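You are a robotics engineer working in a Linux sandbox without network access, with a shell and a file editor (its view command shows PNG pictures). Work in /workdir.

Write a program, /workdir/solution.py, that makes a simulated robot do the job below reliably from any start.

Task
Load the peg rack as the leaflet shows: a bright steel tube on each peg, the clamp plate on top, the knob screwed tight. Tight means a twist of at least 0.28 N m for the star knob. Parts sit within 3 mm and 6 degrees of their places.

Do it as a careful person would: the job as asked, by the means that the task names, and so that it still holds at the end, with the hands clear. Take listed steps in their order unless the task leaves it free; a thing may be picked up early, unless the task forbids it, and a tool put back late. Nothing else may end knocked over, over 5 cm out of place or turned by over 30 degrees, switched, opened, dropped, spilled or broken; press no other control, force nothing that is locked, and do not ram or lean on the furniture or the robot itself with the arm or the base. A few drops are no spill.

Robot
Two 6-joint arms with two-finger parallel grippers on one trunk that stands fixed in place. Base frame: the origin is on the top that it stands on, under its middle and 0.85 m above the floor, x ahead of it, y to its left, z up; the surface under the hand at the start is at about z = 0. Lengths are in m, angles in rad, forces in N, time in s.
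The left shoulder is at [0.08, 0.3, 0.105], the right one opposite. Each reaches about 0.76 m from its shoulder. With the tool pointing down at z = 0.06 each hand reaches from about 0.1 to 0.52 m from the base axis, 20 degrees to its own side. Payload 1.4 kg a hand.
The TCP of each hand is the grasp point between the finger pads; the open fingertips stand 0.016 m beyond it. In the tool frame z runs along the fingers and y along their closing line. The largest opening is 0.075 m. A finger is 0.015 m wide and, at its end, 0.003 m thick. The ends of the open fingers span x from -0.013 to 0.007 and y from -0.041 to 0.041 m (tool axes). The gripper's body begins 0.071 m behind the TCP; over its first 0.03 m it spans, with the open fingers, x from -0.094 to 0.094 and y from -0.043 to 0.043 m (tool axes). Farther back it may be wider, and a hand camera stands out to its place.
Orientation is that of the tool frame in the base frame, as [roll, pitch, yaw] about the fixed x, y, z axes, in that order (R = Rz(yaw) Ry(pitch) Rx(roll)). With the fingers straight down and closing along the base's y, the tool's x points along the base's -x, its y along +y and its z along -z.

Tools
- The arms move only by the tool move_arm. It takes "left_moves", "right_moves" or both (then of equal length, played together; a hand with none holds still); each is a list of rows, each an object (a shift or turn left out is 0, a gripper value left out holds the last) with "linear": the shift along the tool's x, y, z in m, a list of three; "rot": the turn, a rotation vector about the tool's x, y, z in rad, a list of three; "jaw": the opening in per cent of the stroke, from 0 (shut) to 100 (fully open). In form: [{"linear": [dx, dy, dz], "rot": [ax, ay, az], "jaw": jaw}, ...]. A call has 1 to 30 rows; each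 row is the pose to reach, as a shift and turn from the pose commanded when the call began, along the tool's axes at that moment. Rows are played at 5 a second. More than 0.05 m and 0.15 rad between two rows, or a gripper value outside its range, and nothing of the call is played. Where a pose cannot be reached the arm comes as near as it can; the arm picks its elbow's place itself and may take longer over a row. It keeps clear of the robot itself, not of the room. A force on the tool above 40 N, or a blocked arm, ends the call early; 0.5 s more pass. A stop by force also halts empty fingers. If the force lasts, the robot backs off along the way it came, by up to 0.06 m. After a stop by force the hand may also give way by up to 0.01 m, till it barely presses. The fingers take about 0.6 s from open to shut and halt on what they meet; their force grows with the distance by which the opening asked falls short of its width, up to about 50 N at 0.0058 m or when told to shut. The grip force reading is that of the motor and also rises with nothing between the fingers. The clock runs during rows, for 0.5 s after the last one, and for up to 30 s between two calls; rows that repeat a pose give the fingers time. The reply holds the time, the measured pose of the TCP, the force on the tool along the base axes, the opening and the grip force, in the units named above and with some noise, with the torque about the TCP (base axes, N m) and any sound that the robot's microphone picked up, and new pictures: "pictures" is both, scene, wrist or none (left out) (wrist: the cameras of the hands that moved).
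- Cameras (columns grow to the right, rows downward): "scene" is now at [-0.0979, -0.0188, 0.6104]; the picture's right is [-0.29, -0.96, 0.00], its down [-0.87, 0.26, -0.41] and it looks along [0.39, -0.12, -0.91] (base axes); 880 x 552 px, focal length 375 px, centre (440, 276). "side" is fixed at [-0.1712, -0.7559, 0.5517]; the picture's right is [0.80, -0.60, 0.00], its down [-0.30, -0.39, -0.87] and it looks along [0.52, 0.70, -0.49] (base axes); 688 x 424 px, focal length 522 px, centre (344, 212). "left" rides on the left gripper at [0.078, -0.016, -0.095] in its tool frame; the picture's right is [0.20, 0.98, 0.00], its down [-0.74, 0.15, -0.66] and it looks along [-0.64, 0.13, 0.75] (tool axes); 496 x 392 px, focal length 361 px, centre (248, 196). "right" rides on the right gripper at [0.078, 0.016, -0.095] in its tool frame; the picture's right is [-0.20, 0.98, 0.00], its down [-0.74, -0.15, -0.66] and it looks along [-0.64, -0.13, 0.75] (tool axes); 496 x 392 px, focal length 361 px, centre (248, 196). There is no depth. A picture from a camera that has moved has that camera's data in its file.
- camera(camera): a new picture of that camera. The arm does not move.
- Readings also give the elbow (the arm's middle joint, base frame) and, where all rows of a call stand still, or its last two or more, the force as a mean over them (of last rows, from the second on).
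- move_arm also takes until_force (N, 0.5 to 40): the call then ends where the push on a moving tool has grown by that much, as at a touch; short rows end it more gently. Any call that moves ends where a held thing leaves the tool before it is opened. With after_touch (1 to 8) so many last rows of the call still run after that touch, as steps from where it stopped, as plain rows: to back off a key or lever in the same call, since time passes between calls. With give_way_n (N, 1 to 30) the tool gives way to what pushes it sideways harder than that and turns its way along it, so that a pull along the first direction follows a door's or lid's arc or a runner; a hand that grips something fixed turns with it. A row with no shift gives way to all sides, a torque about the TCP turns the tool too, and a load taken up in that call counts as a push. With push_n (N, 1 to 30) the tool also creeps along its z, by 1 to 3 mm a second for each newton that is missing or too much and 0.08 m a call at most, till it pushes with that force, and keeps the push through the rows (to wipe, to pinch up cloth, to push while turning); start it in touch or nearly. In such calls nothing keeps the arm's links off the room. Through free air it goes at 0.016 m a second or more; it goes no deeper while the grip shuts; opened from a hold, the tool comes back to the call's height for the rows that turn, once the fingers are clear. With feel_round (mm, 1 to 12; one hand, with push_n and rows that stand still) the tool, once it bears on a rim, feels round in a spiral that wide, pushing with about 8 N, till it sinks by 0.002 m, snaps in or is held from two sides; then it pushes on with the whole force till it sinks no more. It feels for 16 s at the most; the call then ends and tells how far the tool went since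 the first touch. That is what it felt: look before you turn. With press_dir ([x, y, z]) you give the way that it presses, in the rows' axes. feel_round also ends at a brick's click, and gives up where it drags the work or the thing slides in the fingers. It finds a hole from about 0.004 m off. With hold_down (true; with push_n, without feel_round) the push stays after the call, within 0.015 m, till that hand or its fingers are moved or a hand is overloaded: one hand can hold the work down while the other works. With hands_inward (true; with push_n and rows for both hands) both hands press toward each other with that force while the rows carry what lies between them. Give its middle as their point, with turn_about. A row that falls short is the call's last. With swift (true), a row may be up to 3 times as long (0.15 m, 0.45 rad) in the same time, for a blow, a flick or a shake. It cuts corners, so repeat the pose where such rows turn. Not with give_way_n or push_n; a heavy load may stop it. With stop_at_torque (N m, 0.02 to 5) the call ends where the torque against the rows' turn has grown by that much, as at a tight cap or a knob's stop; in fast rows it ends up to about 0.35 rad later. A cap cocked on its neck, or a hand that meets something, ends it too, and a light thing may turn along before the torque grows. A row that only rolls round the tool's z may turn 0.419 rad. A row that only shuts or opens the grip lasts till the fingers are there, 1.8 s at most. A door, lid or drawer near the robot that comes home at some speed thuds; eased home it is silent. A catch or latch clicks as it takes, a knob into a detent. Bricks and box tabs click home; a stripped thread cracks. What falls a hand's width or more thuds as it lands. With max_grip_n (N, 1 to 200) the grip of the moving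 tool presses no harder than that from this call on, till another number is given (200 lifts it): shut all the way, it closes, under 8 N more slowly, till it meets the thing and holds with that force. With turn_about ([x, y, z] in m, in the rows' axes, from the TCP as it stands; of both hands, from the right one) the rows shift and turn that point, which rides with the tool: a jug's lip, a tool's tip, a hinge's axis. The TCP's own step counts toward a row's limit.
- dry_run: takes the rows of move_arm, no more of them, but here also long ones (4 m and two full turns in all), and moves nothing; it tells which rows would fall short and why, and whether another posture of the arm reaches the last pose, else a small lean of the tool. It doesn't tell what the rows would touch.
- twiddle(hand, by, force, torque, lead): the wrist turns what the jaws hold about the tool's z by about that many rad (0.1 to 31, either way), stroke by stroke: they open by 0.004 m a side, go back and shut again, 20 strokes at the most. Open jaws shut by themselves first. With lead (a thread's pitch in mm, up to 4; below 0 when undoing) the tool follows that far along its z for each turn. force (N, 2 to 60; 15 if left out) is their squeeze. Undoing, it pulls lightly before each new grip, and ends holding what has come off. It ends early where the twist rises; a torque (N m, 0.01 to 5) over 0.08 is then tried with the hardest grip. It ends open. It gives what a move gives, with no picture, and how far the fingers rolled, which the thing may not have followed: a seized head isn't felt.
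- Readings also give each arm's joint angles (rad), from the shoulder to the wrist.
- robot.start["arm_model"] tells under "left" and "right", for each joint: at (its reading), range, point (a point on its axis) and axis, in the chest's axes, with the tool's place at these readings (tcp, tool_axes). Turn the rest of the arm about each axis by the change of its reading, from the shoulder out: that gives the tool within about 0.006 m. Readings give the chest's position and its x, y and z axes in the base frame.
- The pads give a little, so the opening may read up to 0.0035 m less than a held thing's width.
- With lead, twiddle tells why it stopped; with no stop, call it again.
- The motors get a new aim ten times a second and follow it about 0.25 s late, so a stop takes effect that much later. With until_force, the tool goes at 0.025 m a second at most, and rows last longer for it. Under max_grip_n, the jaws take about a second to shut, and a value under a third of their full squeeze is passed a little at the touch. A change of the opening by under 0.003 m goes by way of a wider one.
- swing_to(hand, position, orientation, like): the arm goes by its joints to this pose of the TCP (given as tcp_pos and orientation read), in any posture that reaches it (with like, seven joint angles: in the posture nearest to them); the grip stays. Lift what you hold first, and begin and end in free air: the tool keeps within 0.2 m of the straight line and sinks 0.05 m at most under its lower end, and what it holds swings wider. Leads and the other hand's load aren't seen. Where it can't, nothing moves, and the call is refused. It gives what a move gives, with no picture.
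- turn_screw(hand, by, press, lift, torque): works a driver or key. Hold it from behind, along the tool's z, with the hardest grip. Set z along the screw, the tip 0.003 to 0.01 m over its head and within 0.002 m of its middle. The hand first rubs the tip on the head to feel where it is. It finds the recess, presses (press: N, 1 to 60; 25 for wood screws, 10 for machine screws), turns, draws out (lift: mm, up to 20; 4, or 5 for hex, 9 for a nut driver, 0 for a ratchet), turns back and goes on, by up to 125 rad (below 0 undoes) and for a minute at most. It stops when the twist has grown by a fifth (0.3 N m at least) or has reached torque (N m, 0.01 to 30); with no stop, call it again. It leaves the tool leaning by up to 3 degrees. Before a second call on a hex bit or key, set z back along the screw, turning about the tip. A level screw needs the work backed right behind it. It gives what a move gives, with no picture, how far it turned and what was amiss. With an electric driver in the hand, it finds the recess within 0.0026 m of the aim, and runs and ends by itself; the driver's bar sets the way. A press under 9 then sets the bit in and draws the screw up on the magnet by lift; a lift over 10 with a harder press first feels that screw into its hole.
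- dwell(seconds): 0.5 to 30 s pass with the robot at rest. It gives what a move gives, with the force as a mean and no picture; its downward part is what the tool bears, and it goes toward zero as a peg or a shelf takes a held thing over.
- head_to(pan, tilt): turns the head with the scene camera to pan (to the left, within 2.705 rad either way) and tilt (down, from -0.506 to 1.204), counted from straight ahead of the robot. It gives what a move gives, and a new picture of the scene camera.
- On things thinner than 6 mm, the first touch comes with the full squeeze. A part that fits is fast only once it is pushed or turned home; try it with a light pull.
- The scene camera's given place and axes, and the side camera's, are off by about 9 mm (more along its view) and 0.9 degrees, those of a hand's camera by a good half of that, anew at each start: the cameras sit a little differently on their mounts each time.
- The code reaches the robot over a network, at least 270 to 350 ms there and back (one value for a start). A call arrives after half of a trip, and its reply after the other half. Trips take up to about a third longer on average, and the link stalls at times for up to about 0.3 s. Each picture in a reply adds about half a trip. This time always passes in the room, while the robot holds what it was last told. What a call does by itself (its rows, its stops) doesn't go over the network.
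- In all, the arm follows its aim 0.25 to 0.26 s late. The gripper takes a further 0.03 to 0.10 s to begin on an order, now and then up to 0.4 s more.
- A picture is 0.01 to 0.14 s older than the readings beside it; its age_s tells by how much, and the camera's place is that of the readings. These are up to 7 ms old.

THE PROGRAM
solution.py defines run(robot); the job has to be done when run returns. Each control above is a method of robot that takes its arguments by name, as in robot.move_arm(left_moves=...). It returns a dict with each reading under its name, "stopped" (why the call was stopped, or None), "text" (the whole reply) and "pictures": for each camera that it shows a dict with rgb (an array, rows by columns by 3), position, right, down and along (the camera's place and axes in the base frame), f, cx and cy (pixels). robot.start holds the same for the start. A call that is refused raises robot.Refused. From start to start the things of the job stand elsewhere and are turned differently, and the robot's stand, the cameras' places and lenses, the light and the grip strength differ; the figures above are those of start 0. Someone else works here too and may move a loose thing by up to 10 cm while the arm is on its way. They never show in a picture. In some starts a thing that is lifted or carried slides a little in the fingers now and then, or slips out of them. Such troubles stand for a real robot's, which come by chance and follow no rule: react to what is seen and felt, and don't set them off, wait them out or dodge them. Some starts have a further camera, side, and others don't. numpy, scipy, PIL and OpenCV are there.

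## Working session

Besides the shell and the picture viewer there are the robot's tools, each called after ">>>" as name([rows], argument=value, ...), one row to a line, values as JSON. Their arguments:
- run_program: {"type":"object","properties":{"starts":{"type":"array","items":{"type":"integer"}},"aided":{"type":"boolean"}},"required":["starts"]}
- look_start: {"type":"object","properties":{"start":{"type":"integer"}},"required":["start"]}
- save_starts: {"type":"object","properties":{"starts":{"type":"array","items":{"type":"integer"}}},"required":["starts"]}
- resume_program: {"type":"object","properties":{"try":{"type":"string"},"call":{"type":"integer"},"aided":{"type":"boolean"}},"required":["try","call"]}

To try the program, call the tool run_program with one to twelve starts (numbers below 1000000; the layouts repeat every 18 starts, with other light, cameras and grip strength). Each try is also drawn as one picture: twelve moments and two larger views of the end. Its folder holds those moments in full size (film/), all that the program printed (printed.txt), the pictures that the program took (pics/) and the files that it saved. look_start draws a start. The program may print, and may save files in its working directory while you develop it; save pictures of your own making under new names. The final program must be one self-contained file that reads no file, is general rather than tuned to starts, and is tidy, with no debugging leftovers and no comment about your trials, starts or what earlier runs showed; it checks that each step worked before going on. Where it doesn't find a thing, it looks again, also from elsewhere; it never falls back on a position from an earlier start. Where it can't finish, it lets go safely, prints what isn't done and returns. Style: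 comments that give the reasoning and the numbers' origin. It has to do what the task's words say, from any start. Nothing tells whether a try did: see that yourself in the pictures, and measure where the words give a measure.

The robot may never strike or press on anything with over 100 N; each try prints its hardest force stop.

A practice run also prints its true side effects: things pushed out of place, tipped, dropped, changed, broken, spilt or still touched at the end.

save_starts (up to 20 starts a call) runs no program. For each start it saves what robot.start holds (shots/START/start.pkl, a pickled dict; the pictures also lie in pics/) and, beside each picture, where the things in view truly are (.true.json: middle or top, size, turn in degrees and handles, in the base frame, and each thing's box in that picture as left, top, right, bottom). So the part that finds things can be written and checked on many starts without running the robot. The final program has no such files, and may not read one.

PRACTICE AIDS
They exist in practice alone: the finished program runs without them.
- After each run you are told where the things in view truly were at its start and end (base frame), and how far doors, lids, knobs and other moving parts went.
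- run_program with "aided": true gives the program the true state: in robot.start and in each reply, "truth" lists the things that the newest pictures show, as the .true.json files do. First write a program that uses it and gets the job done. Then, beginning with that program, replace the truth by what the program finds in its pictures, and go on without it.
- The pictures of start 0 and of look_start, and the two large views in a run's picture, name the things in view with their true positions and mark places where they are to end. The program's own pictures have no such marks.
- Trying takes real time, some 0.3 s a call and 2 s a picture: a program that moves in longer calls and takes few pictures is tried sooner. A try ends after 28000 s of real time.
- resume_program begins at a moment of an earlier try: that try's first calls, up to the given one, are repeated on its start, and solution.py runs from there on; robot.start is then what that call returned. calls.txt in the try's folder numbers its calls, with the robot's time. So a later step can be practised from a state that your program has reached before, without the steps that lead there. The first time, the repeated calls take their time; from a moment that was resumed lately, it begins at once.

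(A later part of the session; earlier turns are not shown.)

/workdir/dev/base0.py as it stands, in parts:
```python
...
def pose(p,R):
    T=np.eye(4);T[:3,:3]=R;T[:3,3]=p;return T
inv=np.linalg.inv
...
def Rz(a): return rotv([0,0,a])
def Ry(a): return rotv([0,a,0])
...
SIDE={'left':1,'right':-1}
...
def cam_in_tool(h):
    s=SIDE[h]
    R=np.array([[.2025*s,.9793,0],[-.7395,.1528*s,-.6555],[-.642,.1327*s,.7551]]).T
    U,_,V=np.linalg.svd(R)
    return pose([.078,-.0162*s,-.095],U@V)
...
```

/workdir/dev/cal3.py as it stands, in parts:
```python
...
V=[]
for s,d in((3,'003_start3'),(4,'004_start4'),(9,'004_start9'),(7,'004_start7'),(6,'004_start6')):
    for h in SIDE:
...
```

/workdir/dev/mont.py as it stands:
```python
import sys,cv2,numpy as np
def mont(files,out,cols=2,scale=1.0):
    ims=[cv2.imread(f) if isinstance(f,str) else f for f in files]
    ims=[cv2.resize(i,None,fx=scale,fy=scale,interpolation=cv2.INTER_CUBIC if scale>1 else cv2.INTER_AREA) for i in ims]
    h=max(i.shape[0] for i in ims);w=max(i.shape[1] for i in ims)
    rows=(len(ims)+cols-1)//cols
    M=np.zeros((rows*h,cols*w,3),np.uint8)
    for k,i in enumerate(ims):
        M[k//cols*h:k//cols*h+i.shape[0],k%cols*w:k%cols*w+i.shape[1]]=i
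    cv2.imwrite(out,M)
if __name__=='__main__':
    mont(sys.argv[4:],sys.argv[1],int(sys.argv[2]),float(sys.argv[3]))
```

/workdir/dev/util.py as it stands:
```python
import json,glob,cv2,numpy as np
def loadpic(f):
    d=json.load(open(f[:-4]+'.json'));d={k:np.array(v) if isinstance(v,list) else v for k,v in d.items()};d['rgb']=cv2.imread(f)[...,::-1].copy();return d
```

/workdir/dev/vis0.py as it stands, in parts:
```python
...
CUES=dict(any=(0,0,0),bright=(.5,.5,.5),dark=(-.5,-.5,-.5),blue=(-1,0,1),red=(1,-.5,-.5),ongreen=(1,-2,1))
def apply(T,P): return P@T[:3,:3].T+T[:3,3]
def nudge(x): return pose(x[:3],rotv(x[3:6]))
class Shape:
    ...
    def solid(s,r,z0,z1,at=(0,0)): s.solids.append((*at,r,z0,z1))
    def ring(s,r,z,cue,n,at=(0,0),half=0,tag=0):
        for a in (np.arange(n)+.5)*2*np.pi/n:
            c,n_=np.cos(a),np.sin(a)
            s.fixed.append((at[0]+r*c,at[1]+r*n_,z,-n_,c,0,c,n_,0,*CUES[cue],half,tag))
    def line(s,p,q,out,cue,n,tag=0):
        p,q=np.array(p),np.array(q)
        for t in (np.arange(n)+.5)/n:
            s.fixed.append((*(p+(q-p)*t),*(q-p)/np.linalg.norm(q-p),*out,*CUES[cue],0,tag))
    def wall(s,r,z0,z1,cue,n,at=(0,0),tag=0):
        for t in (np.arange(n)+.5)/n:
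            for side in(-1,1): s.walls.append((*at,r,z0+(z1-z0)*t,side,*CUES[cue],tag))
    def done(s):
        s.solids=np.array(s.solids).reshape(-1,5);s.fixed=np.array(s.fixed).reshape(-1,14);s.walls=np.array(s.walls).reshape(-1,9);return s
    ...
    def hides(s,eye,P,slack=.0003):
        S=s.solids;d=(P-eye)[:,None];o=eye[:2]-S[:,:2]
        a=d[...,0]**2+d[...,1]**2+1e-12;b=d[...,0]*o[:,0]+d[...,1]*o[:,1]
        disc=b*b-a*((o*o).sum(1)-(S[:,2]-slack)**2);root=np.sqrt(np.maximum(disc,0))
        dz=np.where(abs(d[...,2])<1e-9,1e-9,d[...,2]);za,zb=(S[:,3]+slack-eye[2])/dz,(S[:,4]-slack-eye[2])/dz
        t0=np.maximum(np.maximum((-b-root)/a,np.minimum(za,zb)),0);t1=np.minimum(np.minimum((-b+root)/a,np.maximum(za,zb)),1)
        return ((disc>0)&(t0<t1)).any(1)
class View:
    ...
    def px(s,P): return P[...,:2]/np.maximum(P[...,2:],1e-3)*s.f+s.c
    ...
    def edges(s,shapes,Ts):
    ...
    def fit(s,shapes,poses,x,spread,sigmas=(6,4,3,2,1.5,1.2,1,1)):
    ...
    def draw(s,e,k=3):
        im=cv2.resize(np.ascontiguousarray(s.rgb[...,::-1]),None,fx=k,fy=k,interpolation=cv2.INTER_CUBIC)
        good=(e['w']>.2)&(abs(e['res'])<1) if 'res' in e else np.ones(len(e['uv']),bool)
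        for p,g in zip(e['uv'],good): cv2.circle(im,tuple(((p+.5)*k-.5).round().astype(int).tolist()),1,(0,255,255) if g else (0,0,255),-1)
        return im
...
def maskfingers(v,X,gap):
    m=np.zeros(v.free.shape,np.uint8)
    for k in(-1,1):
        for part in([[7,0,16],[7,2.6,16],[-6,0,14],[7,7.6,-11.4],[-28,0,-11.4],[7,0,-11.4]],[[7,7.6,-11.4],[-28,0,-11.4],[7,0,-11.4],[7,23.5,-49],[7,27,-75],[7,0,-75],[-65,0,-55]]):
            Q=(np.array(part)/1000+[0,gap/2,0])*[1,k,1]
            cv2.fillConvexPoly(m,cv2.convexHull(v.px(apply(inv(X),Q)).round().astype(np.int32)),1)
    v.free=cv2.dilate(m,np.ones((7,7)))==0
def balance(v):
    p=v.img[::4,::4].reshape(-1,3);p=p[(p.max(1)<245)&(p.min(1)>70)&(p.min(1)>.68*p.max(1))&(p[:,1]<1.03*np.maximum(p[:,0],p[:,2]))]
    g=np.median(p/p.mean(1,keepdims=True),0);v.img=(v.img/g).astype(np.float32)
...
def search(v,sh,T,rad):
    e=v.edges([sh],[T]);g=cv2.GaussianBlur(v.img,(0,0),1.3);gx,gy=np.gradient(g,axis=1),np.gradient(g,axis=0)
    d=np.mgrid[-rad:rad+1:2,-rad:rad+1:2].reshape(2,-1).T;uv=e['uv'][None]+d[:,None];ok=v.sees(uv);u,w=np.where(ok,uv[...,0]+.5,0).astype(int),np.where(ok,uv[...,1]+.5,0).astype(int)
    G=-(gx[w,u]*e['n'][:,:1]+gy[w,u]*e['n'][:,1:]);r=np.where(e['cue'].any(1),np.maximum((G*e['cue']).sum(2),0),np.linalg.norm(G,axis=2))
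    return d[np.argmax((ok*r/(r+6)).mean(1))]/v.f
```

View /workdir/v/a.png

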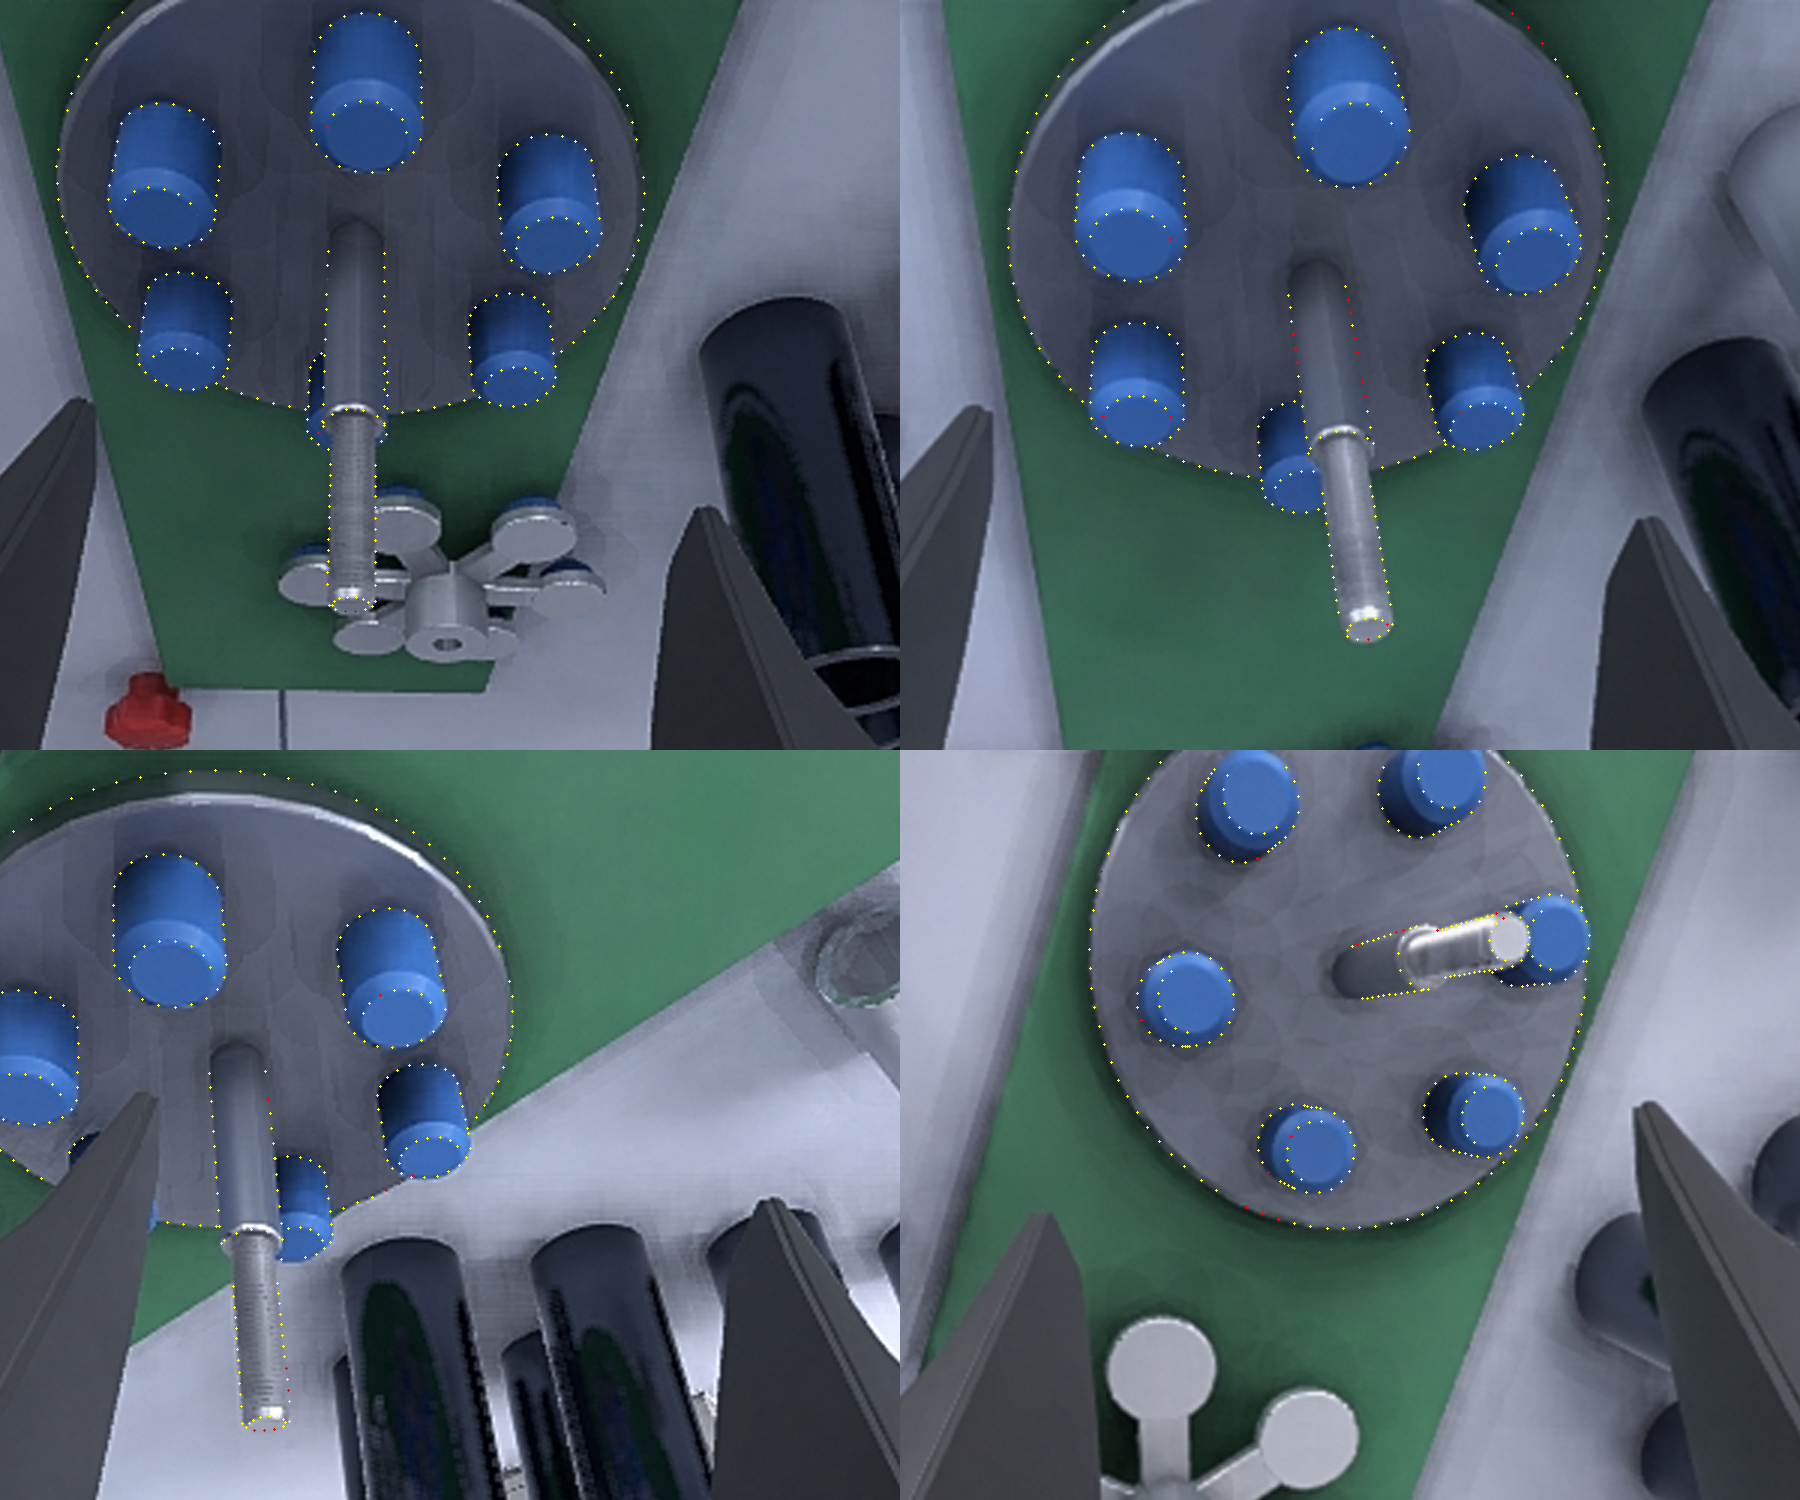

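```bash
cd /workdir/dev && head -c 500 ../shots/0/pics/000_left.true.json; python3 - <<'E'
from util import *
from mont import mont
ims=[]
for f in sorted(glob.glob('../runs/006_start4/pics/*right.png'))[1:5]+sorted(glob.glob('../runs/006_start9/pics/*right.png'))[1:5]:
    a=cv2.imread(f);b=a.astype(int);m=(b[...,2]-b[...,1]>50).astype(np.uint8);n,l,st,c=cv2.connectedComponentsWithStats(m);k=1+np.argmax(st[1:,4]);x,y=c[k].astype(int)
    a=cv2.copyMakeBorder(a,60,60,60,60,0);ims.append(a[y+5:y+115,x+5:x+115])
for s in (0,3,7,11,14,17,5,8):
    d=json.load(open(f'../shots/{s}/pics/000_left.true.json'));d=d if isinstance(d,list) else d['things']
    T=[x for x in d if x['name']=='bright tube']
    if not T: continue
    B=[k for k in T[0] if 'box' in k][0];T.sort(key=lambda x:-(x[B][2]-x[B][0]))
    l,t,r,b=T[0][B];x,y=int(l+r)//2,int(t+b)//2;a=cv2.copyMakeBorder(cv2.imread(f'../shots/{s}/pics/000_left.png'),110,110,110,110,0);ims.append(cv2.resize(a[y+20:y+200,x+20:x+200],(110,110),interpolation=cv2.INTER_AREA))
mont(ims,'../v/a.png',4,3)
E
```

```text
{"time_s": 0.0, "things": [{"name": "bright tube", "centre": [0.406, 0.294, 0.016], "size": [0.031, 0.031, 0.06], "yaw": 98.0, "tilt": 90, "foot_top_z": [-0.006, 0.038], "box": [223, 15, 288, 141]}, {"name": "bright tube", "centre": [0.349, 0.134, 0.042], "size": [0.031, 0.031, 0.06], "yaw": 24.0, "tilt": 0, "foot_top_z": [0.012, 0.072]}, {"name": "bright tube", "centre": [0.404, 0.192, 0.03], "size": [0.031, 0.031, 0.06], "yaw": -31.0, "tilt": 0, "foot_top_z": [0.0, 0.06], "box": [0, 0, 105, 10Traceback (most recent call last):
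  File "<stdin>", line 11, in <module>
  File "<stdin>", line 11, in <lambda>
KeyError: 'box'
```

View /workdir/v/a.png

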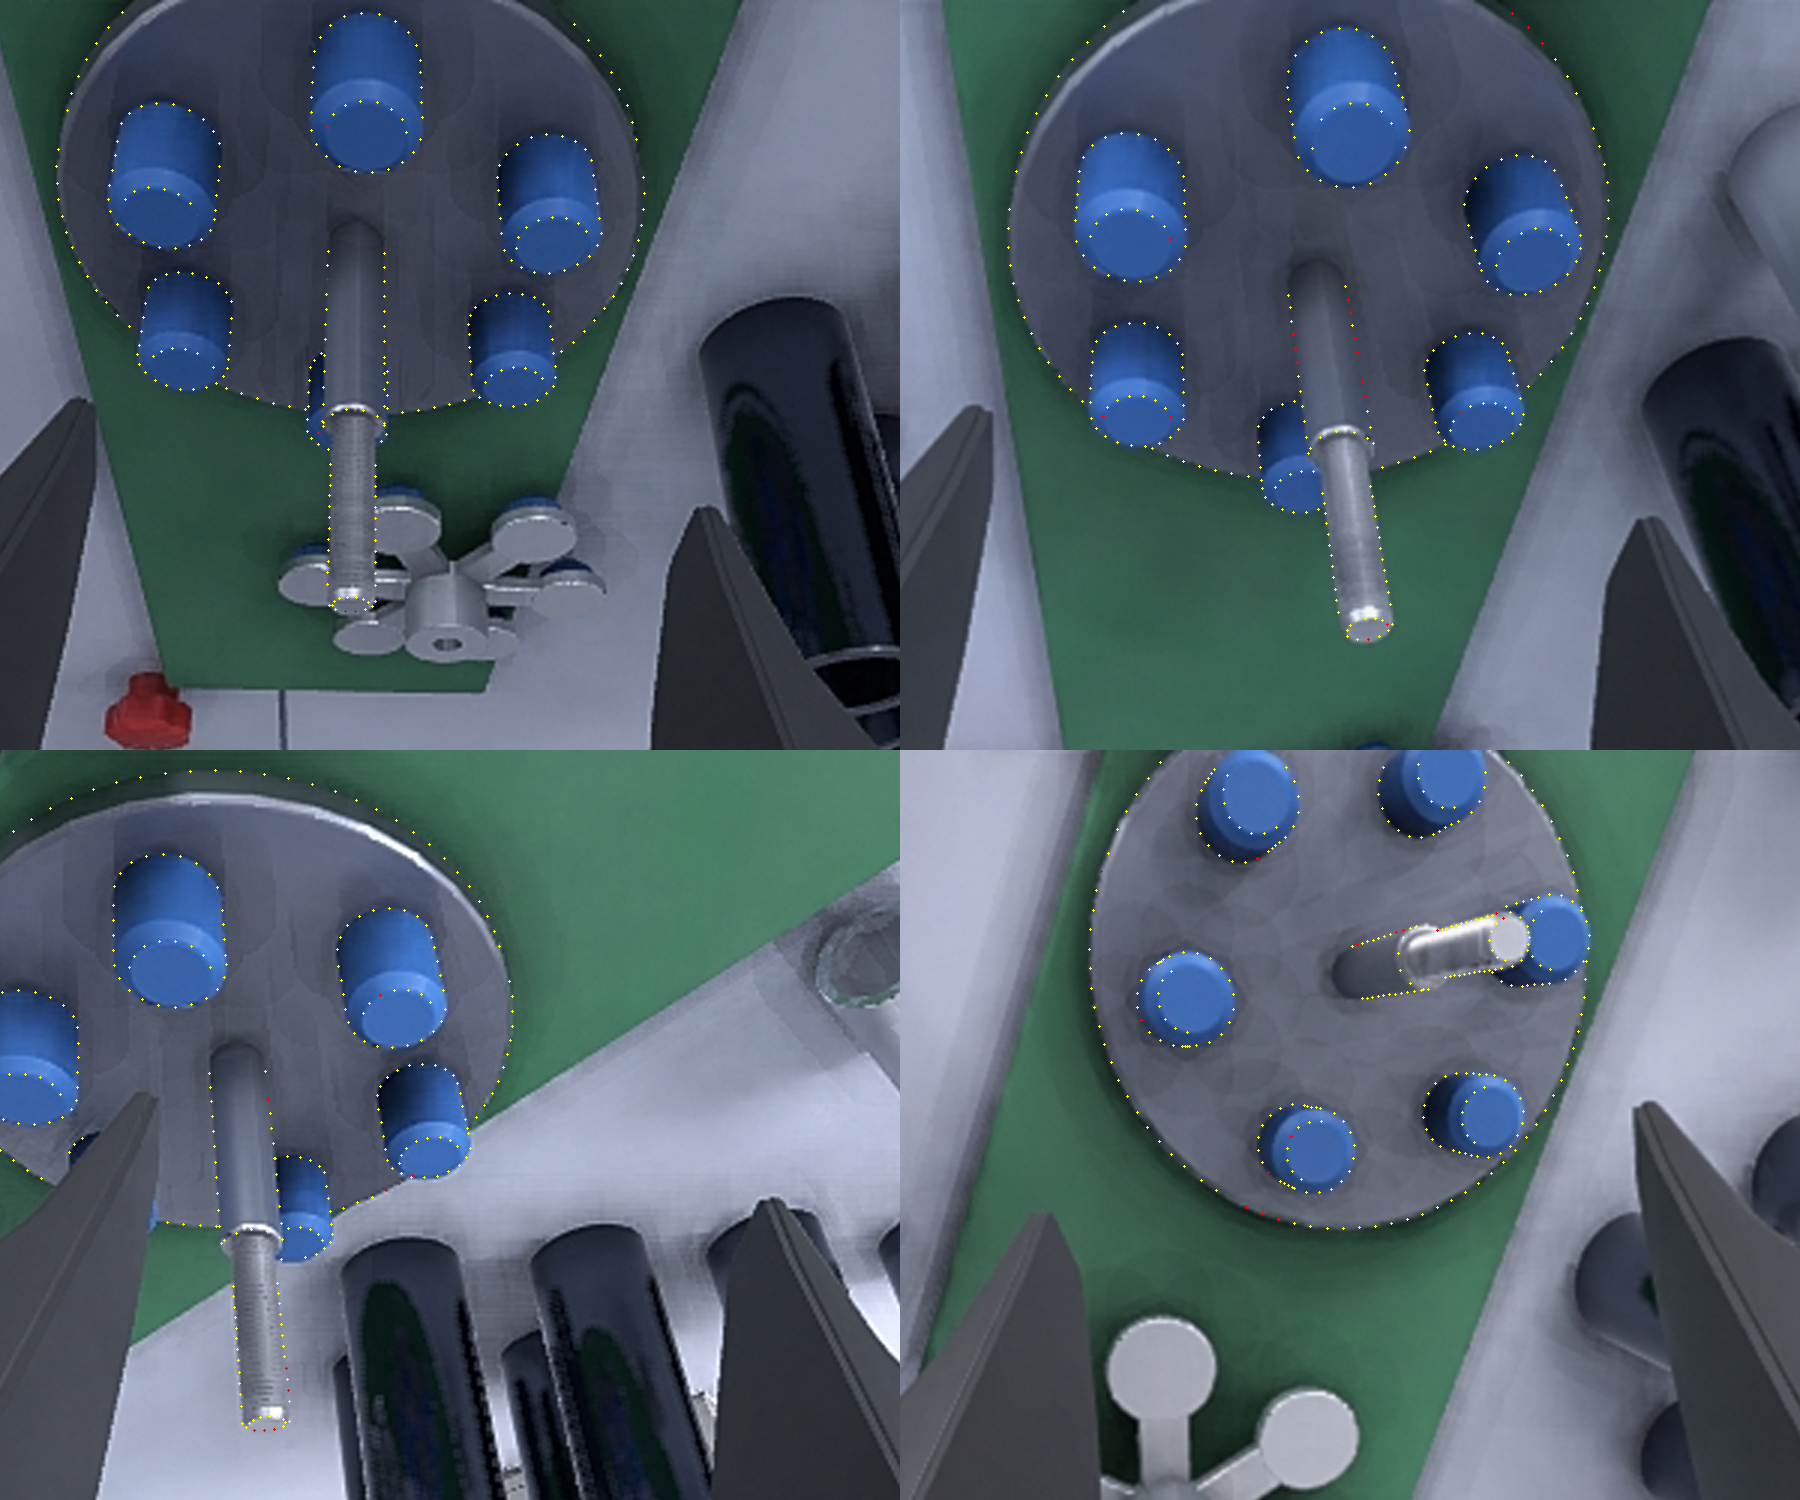

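```bash
cd /workdir/dev && rm -f ../v/a.png && python3 - <<'E'
from util import *
from mont import mont
ims=[]
for f in sorted(glob.glob('../runs/006_start4/pics/*right.png'))[1:5]+sorted(glob.glob('../runs/006_start9/pics/*right.png'))[1:5]:
    a=cv2.imread(f);b=a.astype(int);m=(b[...,2]-b[...,1]>50).astype(np.uint8);n,l,st,c=cv2.connectedComponentsWithStats(m);k=1+np.argmax(st[1:,4]);x,y=c[k].astype(int)
    a=cv2.copyMakeBorder(a,60,60,60,60,0);ims.append(a[y+5:y+115,x+5:x+115])
for s in (0,3,7,11,14,17,5,8):
    d=json.load(open(f'../shots/{s}/pics/000_left.true.json'))['things']
    T=[x for x in d if x['name']=='bright tube' and 'box' in x]
    if not T: continue
    B='box';T.sort(key=lambda x:-(x[B][2]-x[B][0]))
    l,t,r,b=T[0][B];x,y=int(l+r)//2,int(t+b)//2;a=cv2.copyMakeBorder(cv2.imread(f'../shots/{s}/pics/000_left.png'),110,110,110,110,0);ims.append(cv2.resize(a[y+20:y+200,x+20:x+200],(110,110),interpolation=cv2.INTER_AREA))
mont(ims,'../v/a.png',4,2.8)
E
```

```text
(no output)
```

View /workdir/v/a.png

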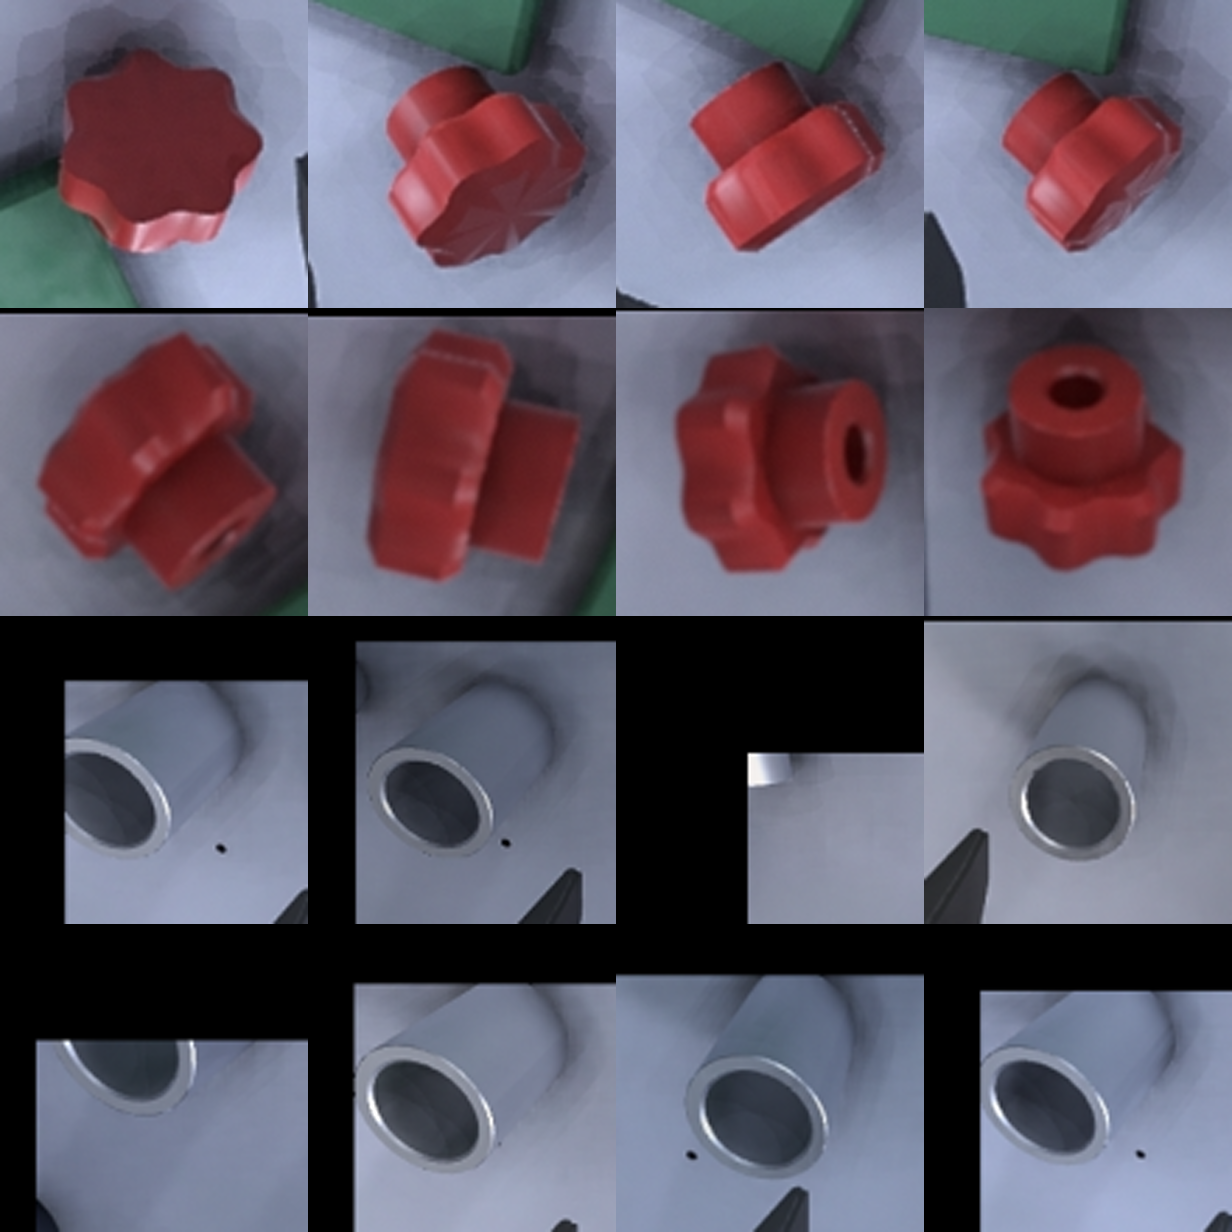

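```bash
cd /workdir/dev && export OMP_NUM_THREADS=1 OPENBLAS_NUM_THREADS=1 && rm -f ../v/a.png && cat > cal4.py <<'E'
from vis0 import *
from util import *
from mont import mont
import inspect,sys
M=pickle.load(open('../v/mounts.pkl','rb'))
_out=Shape.outline
def outline(s,eye):
    P,t,o,cue,ok,tag=_out(s,eye)
    if getattr(s,'sil',0):
        v=P-eye;n=np.cross(v,t);n/=np.linalg.norm(n,axis=1,keepdims=True);n*=np.sign(np.sum(n*o,1))[:,None]
        ok=ok&(~s.hides(eye,eye+2*(v+.0004*n))|(tag==9))
    return P,t,o,cue,ok,tag
Shape.outline=outline
def knob(rs=.012,hs=.016,R=.0155,rl=.006,z0=.0175,z1=.0305,rc=.0178,H=.032,rb=.005):
    s=Shape();s.sil=1;s.solid(rs,0,.017);s.ring(rs,0,'red',30,tag=1);s.wall(rs,.001,.015,'red',6,tag=2);s.solid(rc,z0,z1);s.ring(rb,0,'dark',16,tag=9)
    for a in np.arange(7)*2*np.pi/7:
        p=R*np.array([np.cos(a),np.sin(a)]);s.solid(rl,z0,z1,p);s.wall(rl,z0+.001,z1-.001,'red',5,p,tag=3)
        for z,t in((z0,4),(z1,5)):
            for b in a+np.array([-.7,-.35,0,.35,.7]):
                c,n=np.cos(b),np.sin(b);s.fixed.append((p[0]+rl*c,p[1]+rl*n,z,-n,c,0,c,n,(z>.024)*2-1,*CUES['red'],0,t))
    return s.done()
def view(f,s,h):
    v=View(loadpic(f));v.X=cam_in_tool(h)@nudge(M[s,h]);maskfingers(v,v.X,.075);balance(v);v.pose=v.pose@inv(cam_in_tool(h))@v.X;return v
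def bundle(fn,V,fixed,sp,its=12):
    par={k:p.default for k,p in inspect.signature(fn).parameters.items()}
    for it in range(its):
        sh=fn(**par)
        for v in V:
            x,v.q,v.e=v.fit([sh],lambda x:[v.T@nudge(x)],np.zeros(6),sp,(2,1.5,1,1) if it<3 else (1,1));v.T=v.T@nudge(x);v.e['t']=np.sum(v.e['uv']*v.e['n'],1)+v.e['off']
        keys=[k for k in par if k not in fixed];U=[v for v in V if v.q>.4]
        z=np.array([par[k] for k in keys]);shs=[fn(**{**par,k:par[k]+1e-5}) for k in keys];H=np.eye(len(z))*1e6;g=np.zeros(len(z))
        for v in U:
            def f(sh,x):
                T=v.T@nudge(x);P=sh.outline(inv(T)[:3,3])[0][v.e['idx']]
                return np.sum(v.px(apply(T,P))*v.e['n'],1)-v.e['t']
            o=np.zeros(6);r=f(sh,o);A=np.array([(f(s,o)-r)/1e-5 for s in shs]).T;B=np.array([(f(sh,1e-5*d)-r)/1e-5 for d in np.eye(6)]).T
            W=v.e['w']/(1+(r/1.)**2)**2;A=A-B@np.linalg.solve((B.T*W)@B+np.diag(1/np.array(sp)**2),(B.T*W)@A)
            H+=(A.T*W)@A;g+=(A.T*W)@r
        par.update(zip(keys,z-1.3*np.linalg.solve(H,g)))
    print({k:round(float(a)*1000,2) for k,a in par.items()},np.round([v.q for v in V],2))
    tag=np.concatenate([v.e['tag'] for v in U]);res=np.concatenate([v.e['res'] for v in U]);w=np.concatenate([v.e['w'] for v in U])
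    for t in np.unique(tag): k=tag==t;print(t,k.sum(),'good %.2f med %.2f mad %.2f w %.2f'%(np.mean((w[k]>.2)&(abs(res[k])<1)),np.median(res[k]),np.median(abs(res[k])),np.median(w[k])))
def crop(v,e,r=55,k=3):
    im=cv2.copyMakeBorder(v.draw(e,k),*[r*k]*4,0);x,y=(e['uv'].mean(0)*k).astype(int);return im[y:y+2*r*k,x:x+2*r*k]
if __name__=='__main__':
    V=[];sh=knob();rng=np.random.default_rng(0)
    for s,c,tilt in((4,[.178,-.387,.019],64),(9,[.287,-.77,.021],90)):
        for f in sorted(glob.glob(f'../runs/006_start{s}/pics/*right.png'))[1:]:
            v=view(f,s,'right');m=((v.img[...,0]-v.img[...,1]>40)&v.free);ys,xs=np.nonzero(m)
            if len(xs)<500:continue
            d=np.linalg.norm(c-v.pose[:3,3]);ray=np.r_[(np.array([xs.mean(),ys.mean()])-v.c)/v.f,1];p=ray/np.linalg.norm(ray)*d;best=(0,)
            for yaw in np.arange(12)*np.pi/6:
                for sp in(0,.45):
                    T=pose(p,v.pose[:3,:3].T@Rz(yaw)@Ry(np.radians(tilt))@Rz(sp))@pose([0,0,-.02],np.eye(3))
                    x,q,e=v.fit([sh],lambda x:[T@nudge(x)],np.zeros(6),[.01]*3+[.3]*3,(5,3,2,1.5,1))
                    if q>best[0]:best=(q,T@nudge(x))
            v.T=best[1];V.append(v)
    bundle(knob,V,('H','hs','rc','z1'),[.01]*3+[.3]*3)
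    for v in V: W=v.pose@v.T;print(apply(W,np.array([0,0,.016])),W[:3,2])
    mont([crop(v,v.e) for v in V[:12]],'../v/a.png',4)
E
python3 cal4.py
```

```text
{'rs': 13.91, 'hs': 16.0, 'R': 16.22, 'rl': 7.07, 'z0': 18.43, 'z1': 30.5, 'rc': 17.8, 'H': 32.0, 'rb': 5.22} [0.94 0.83 0.78 0.81 0.86 0.84 0.83 0.87 0.61 0.9  0.91 0.83 0.91 0.86]
1.0 229 good 0.93 med 0.02 mad 0.16 w 0.59
2.0 103 good 0.63 med -0.13 mad 0.30 w 0.54
3.0 242 good 0.84 med 0.04 mad 0.12 w 0.60
4.0 183 good 0.78 med 0.00 mad 0.41 w 0.61
5.0 274 good 0.92 med 0.00 mad 0.23 w 0.59
9.0 128 good 0.77 med -0.18 mad 0.57 w 0.62
[ 0.1764 -0.3733  0.0058] [-0.2814 -0.8487  0.4477]
[ 0.1706 -0.3781  0.0069] [-0.2524 -0.8322  0.4937]
[ 0.1657 -0.3837  0.0064] [-0.2213 -0.8226  0.5239]
[ 0.1675 -0.3826  0.0033] [-0.2414 -0.8145  0.5275]
[ 0.1668 -0.3793  0.0041] [-0.228  -0.8275  0.5131]
[ 0.1626 -0.3929  0.0064] [-0.3156 -0.8641  0.3921]
[ 0.17   -0.3749  0.0079] [-0.272  -0.8411  0.4676]
[ 0.283  -0.7802  0.0148] [ 0.1165 -0.993  -0.0202]
[ 0.2833 -0.776   0.0149] [ 0.1316 -0.9878 -0.0828]
[ 0.2904 -0.7847  0.0151] [ 0.1259 -0.992   0.0009]
[ 0.284  -0.7854  0.0141] [ 0.1208 -0.9923 -0.0285]
[ 0.2801 -0.7894  0.0151] [ 0.0999 -0.9945 -0.0327]
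[ 0.2763 -0.7866  0.0088] [ 0.094  -0.9952 -0.0288]
[ 0.2768 -0.7817  0.0125] [ 0.087  -0.9962 -0.0015]
```

View /workdir/v/a.png

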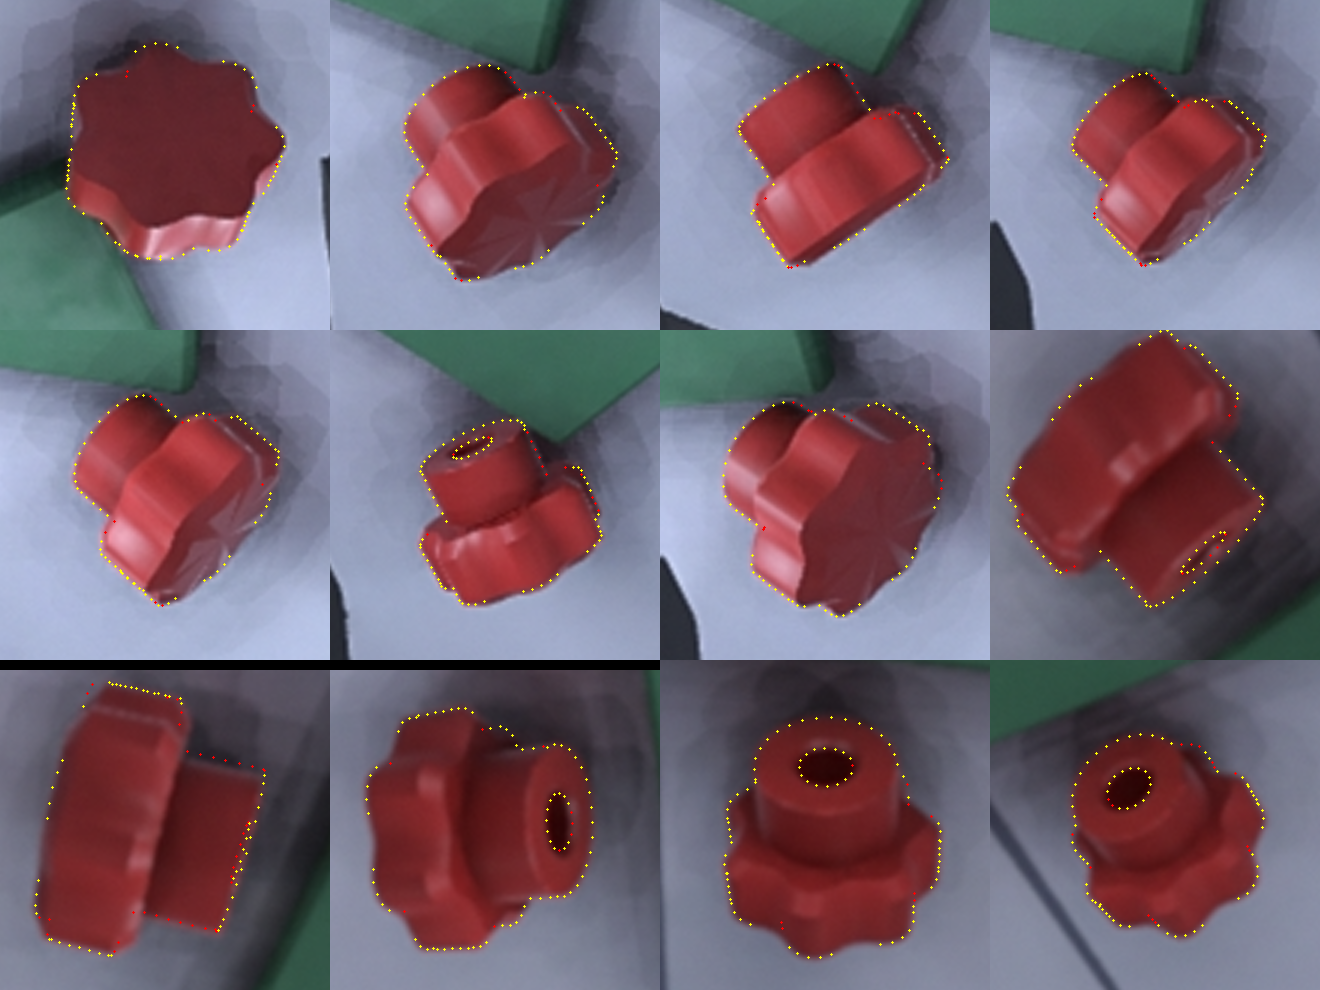

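```bash
cd /workdir/dev && export OMP_NUM_THREADS=1 OPENBLAS_NUM_THREADS=1 && rm -f ../v/a.png && cat > cal5.py <<'E'
from cal4 import *
def knob(rs=.0128,rs2=.0128,RM=.02135,rl=.0064,z0=.0185,z1=.029,rc=.0178,H=.032,rb=.0048,bv=.0015,zl=.0165,bl=.0015):
    s=Shape();s.sil=1;R=RM-rl;s.solid(min(rs,rs2),0,.017);s.ring(rs,0,'red',30,tag=1);s.wall(rs2,.001,.015,'red',6,tag=2);s.solid(rc,z0,z1);s.solid(rc-.001,zl,H);s.ring(rb,0,'dark',16,tag=9)
    for a in np.arange(7)*2*np.pi/7:
        p=R*np.array([np.cos(a),np.sin(a)]);s.solid(rl,z0,z1,p);s.solid(rl-bv,z1-.001,H,p);s.solid(rl-bl,zl,z0+.001,p);s.wall(rl,z0+.001,z1-.001,'red',5,p,tag=3)
        for z,t,r in((z0,4,rl),(z1,5,rl),(H,6,rl-bv),(zl,7,rl-bl)):
            for b in a+np.array([-.7,-.35,0,.35,.7]):
                c,n=np.cos(b),np.sin(b);s.fixed.append((p[0]+r*c,p[1]+r*n,z,-n,c,0,c,n,(z>.024)*2-1,*CUES['red'],0,t))
    return s.done()
def plate(R=.05,rp=.0155,zp=.016,rh=.015,zh=.038,rb=.0054,wa=.007,za=.015,rw=.015,rf=.0155,rn=.015):
    s=Shape();s.solid(.015,.01,zh);s.ring(rh,zh,'any',36,half=-1,tag=1);s.ring(rn,zh,'bright',36,half=1,tag=7);s.ring(rb,zh,'dark',20,tag=2);s.wall(rw,.017,zh,'any',4,tag=5)
    for d in HEX:
        s.solid(.0155,zp-.004,zp,d*R);s.ring(rp,zp,'any',28,d*R,half=-1,tag=3);s.ring(rf,zp,'any',28,d*R,half=1,tag=6);n=np.array([-d[1],d[0]])
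        for k in(-1,1): s.line([*(d*.016+k*n*wa),za],[*(d*.035+k*n*wa),za],[*(k*n),0],'bright',5,tag=4)
    return s.done()
def tube(ro=.0155,ri=.012,L=.06,rw=.0155,rf=.0155,rn=.0155):
    s=Shape();s.solid(.0155,0,L);s.ring(ro,L,'any',36,half=-1,tag=1);s.ring(rn,L,'any',36,half=1,tag=5);s.ring(ri,L,'dark',36,tag=2);s.wall(rw,0,L,'any',16,tag=3);s.ring(rf,0,'any',36,half=1,tag=4)
    return s.done()
if __name__=='__main__':
  ims=[]
  if 'k' in sys.argv[1]:
    V=[];sh=knob()
    for s,c,tilt in((4,[.178,-.387,.019],64),(9,[.287,-.77,.021],90)):
        for f in sorted(glob.glob(f'../runs/006_start{s}/pics/*right.png'))[1:]:
            v=view(f,s,'right');m=((v.img[...,0]-v.img[...,1]>40)&v.free);ys,xs=np.nonzero(m)
            if len(xs)<500:continue
            d=np.linalg.norm(c-v.pose[:3,3]);ray=np.r_[(np.array([xs.mean(),ys.mean()])-v.c)/v.f,1];p=ray/np.linalg.norm(ray)*d;best=(0,)
            for yaw in np.arange(12)*np.pi/6:
                for sp in(0,.45):
                    T=pose(p,v.pose[:3,:3].T@Rz(yaw)@Ry(np.radians(tilt))@Rz(sp))@pose([0,0,-.02],np.eye(3))
                    x,q,e=v.fit([sh],lambda x:[T@nudge(x)],np.zeros(6),[.01]*3+[.3]*3,(5,3,2,1.5,1))
                    if q>best[0]:best=(q,T@nudge(x))
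            v.T=best[1];V.append(v)
    bundle(knob,V,('H','RM','rc'),[.01]*3+[.3]*3)
    ims+=[crop(v,v.e) for v in V[5:9]]
  if 'p' in sys.argv[1]:
    V=[];sh=plate()
    for s,d,c,yaw in((3,'003_start3',[.318,-.203,.012],177),(7,'004_start7',[.225,-.15,.012],-70)):
      for h in SIDE:
        for f in sorted(glob.glob(f'../runs/{d}/pics/*{h}.png'))[1 if s==3 else 5:]:
            v=view(f,s,h);T=inv(v.pose)@pose(c,Rz(np.radians(yaw)))
            if len(v.edges([sh],[T])['uv'])<170 or T[2,3]>.33:continue
            d_=search(v,sh,T,50);T=inv(nudge(np.array([0,0,0,d_[1],-d_[0],0])))@T
            x,q,e=v.fit([sh],lambda x:[T@nudge(x)],np.zeros(6),[.01]*3+[.1]*3,(5,3,2,1.5,1));v.T=T@nudge(x);V.append(v)
    bundle(plate,V,('R','zh'),[.01]*3+[.3]*3)
    ims+=[cv2.resize(crop(v,v.e,110,3),(660,660),interpolation=cv2.INTER_AREA) for v in (V[0],V[-1])]
  if 't' in sys.argv[1]:
    V=[];sh=tube()
    for s,d in((3,'003_start3'),(4,'004_start4'),(9,'004_start9'),(7,'004_start7'),(6,'004_start6')):
      TT=[x for x in json.load(open(f'../shots/{s}/pics/000_scene.true.json'))['things'] if x['name']=='bright tube' and x['tilt']==0]
      for h in SIDE:
        for f in sorted(glob.glob(f'../runs/{d}/pics/*{h}.png'))[1 if s==3 else 5:]:
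          for t in TT:
            v=View(loadpic(f));T=inv(v.pose)@pose(np.array(t['centre'])-[0,0,.03],np.eye(3))
            if not .05<T[2,3]<.25 or len(v.edges([sh],[T])['uv'])<100:continue
            v=view(f,s,h)
            d_=search(v,sh,T,40);T=inv(nudge(np.array([0,0,0,d_[1],-d_[0],0])))@T
            x,q,e=v.fit([sh],lambda x:[T@nudge(x)],np.zeros(6),[.01]*3+[.03]*3,(5,3,2,1.5,1));v.T=T@nudge(x)
            if q>.5 and len(e['uv'])>95:V.append(v)
    bundle(tube,V,('L','rw'),[.01]*3+[.03]*3)
    ims+=[crop(v,v.e) for v in V[:4]]
  big=[i for i in ims if i.shape[0]>400];small=[i for i in ims if i.shape[0]<=400]
  mont(small,'../v/a.png',4);a=cv2.imread('../v/a.png');cv2.imwrite('../v/a.png',np.vstack([a,np.hstack(big)]))
E
python3 cal5.py kpt
```

```text
{'rs': 12.8, 'rs2': 12.81, 'RM': 21.35, 'rl': 6.55, 'z0': 16.76, 'z1': 28.12, 'rc': 17.8, 'H': 32.0, 'rb': 4.9, 'bv': 3.69, 'zl': 14.95, 'bl': 1.51} [0.96 0.73 0.72 0.77 0.83 0.69 0.79 0.73 0.73 0.88 0.97 0.92 0.88 0.62]
1.0 233 good 0.80 med -0.06 mad 0.32 w 0.60
2.0 94 good 0.78 med 0.01 mad 0.18 w 0.57
3.0 203 good 0.91 med 0.09 mad 0.15 w 0.61
4.0 160 good 0.82 med -0.02 mad 0.48 w 0.59
5.0 187 good 0.73 med 0.14 mad 0.35 w 0.59
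6.0 230 good 0.81 med -0.06 mad 0.33 w 0.53
7.0 140 good 0.78 med 0.03 mad 0.37 w 0.57
9.0 112 good 0.72 med -0.19 mad 0.58 w 0.62
{'R': 50.0, 'rp': 15.51, 'zp': 15.97, 'rh': 16.02, 'zh': 38.0, 'rb': 5.38, 'wa': 7.17, 'za': 15.75, 'rw': 15.9, 'rf': 15.6, 'rn': 16.06} [0.96 0.95 0.93 0.9  0.89 0.95 0.94 0.96 0.98 0.96 0.29 0.34 0.97 0.22 0.94]
1.0 200 good 0.94 med -0.03 mad 0.27 w 0.78
2.0 218 good 1.00 med -0.02 mad 0.16 w 0.84
3.0 789 good 0.97 med 0.00 mad 0.14 w 0.85
4.0 559 good 0.95 med 0.01 mad 0.21 w 0.83
5.0 82 good 0.82 med 0.04 mad 0.46 w 0.75
6.0 628 good 0.90 med -0.01 mad 0.29 w 0.82
7.0 173 good 0.97 med 0.04 mad 0.16 w 0.78
{'ro': 16.05, 'ri': 11.75, 'L': 60.0, 'rw': 15.5, 'rf': 14.55, 'rn': 15.42} [0.97]
1.0 19 good 1.00 med 0.25 mad 0.29 w 0.51
2.0 36 good 0.94 med -0.04 mad 0.17 w 0.85
3.0 32 good 1.00 med -0.05 mad 0.19 w 0.68
5.0 17 good 0.94 med -0.12 mad 0.36 w 0.80
```

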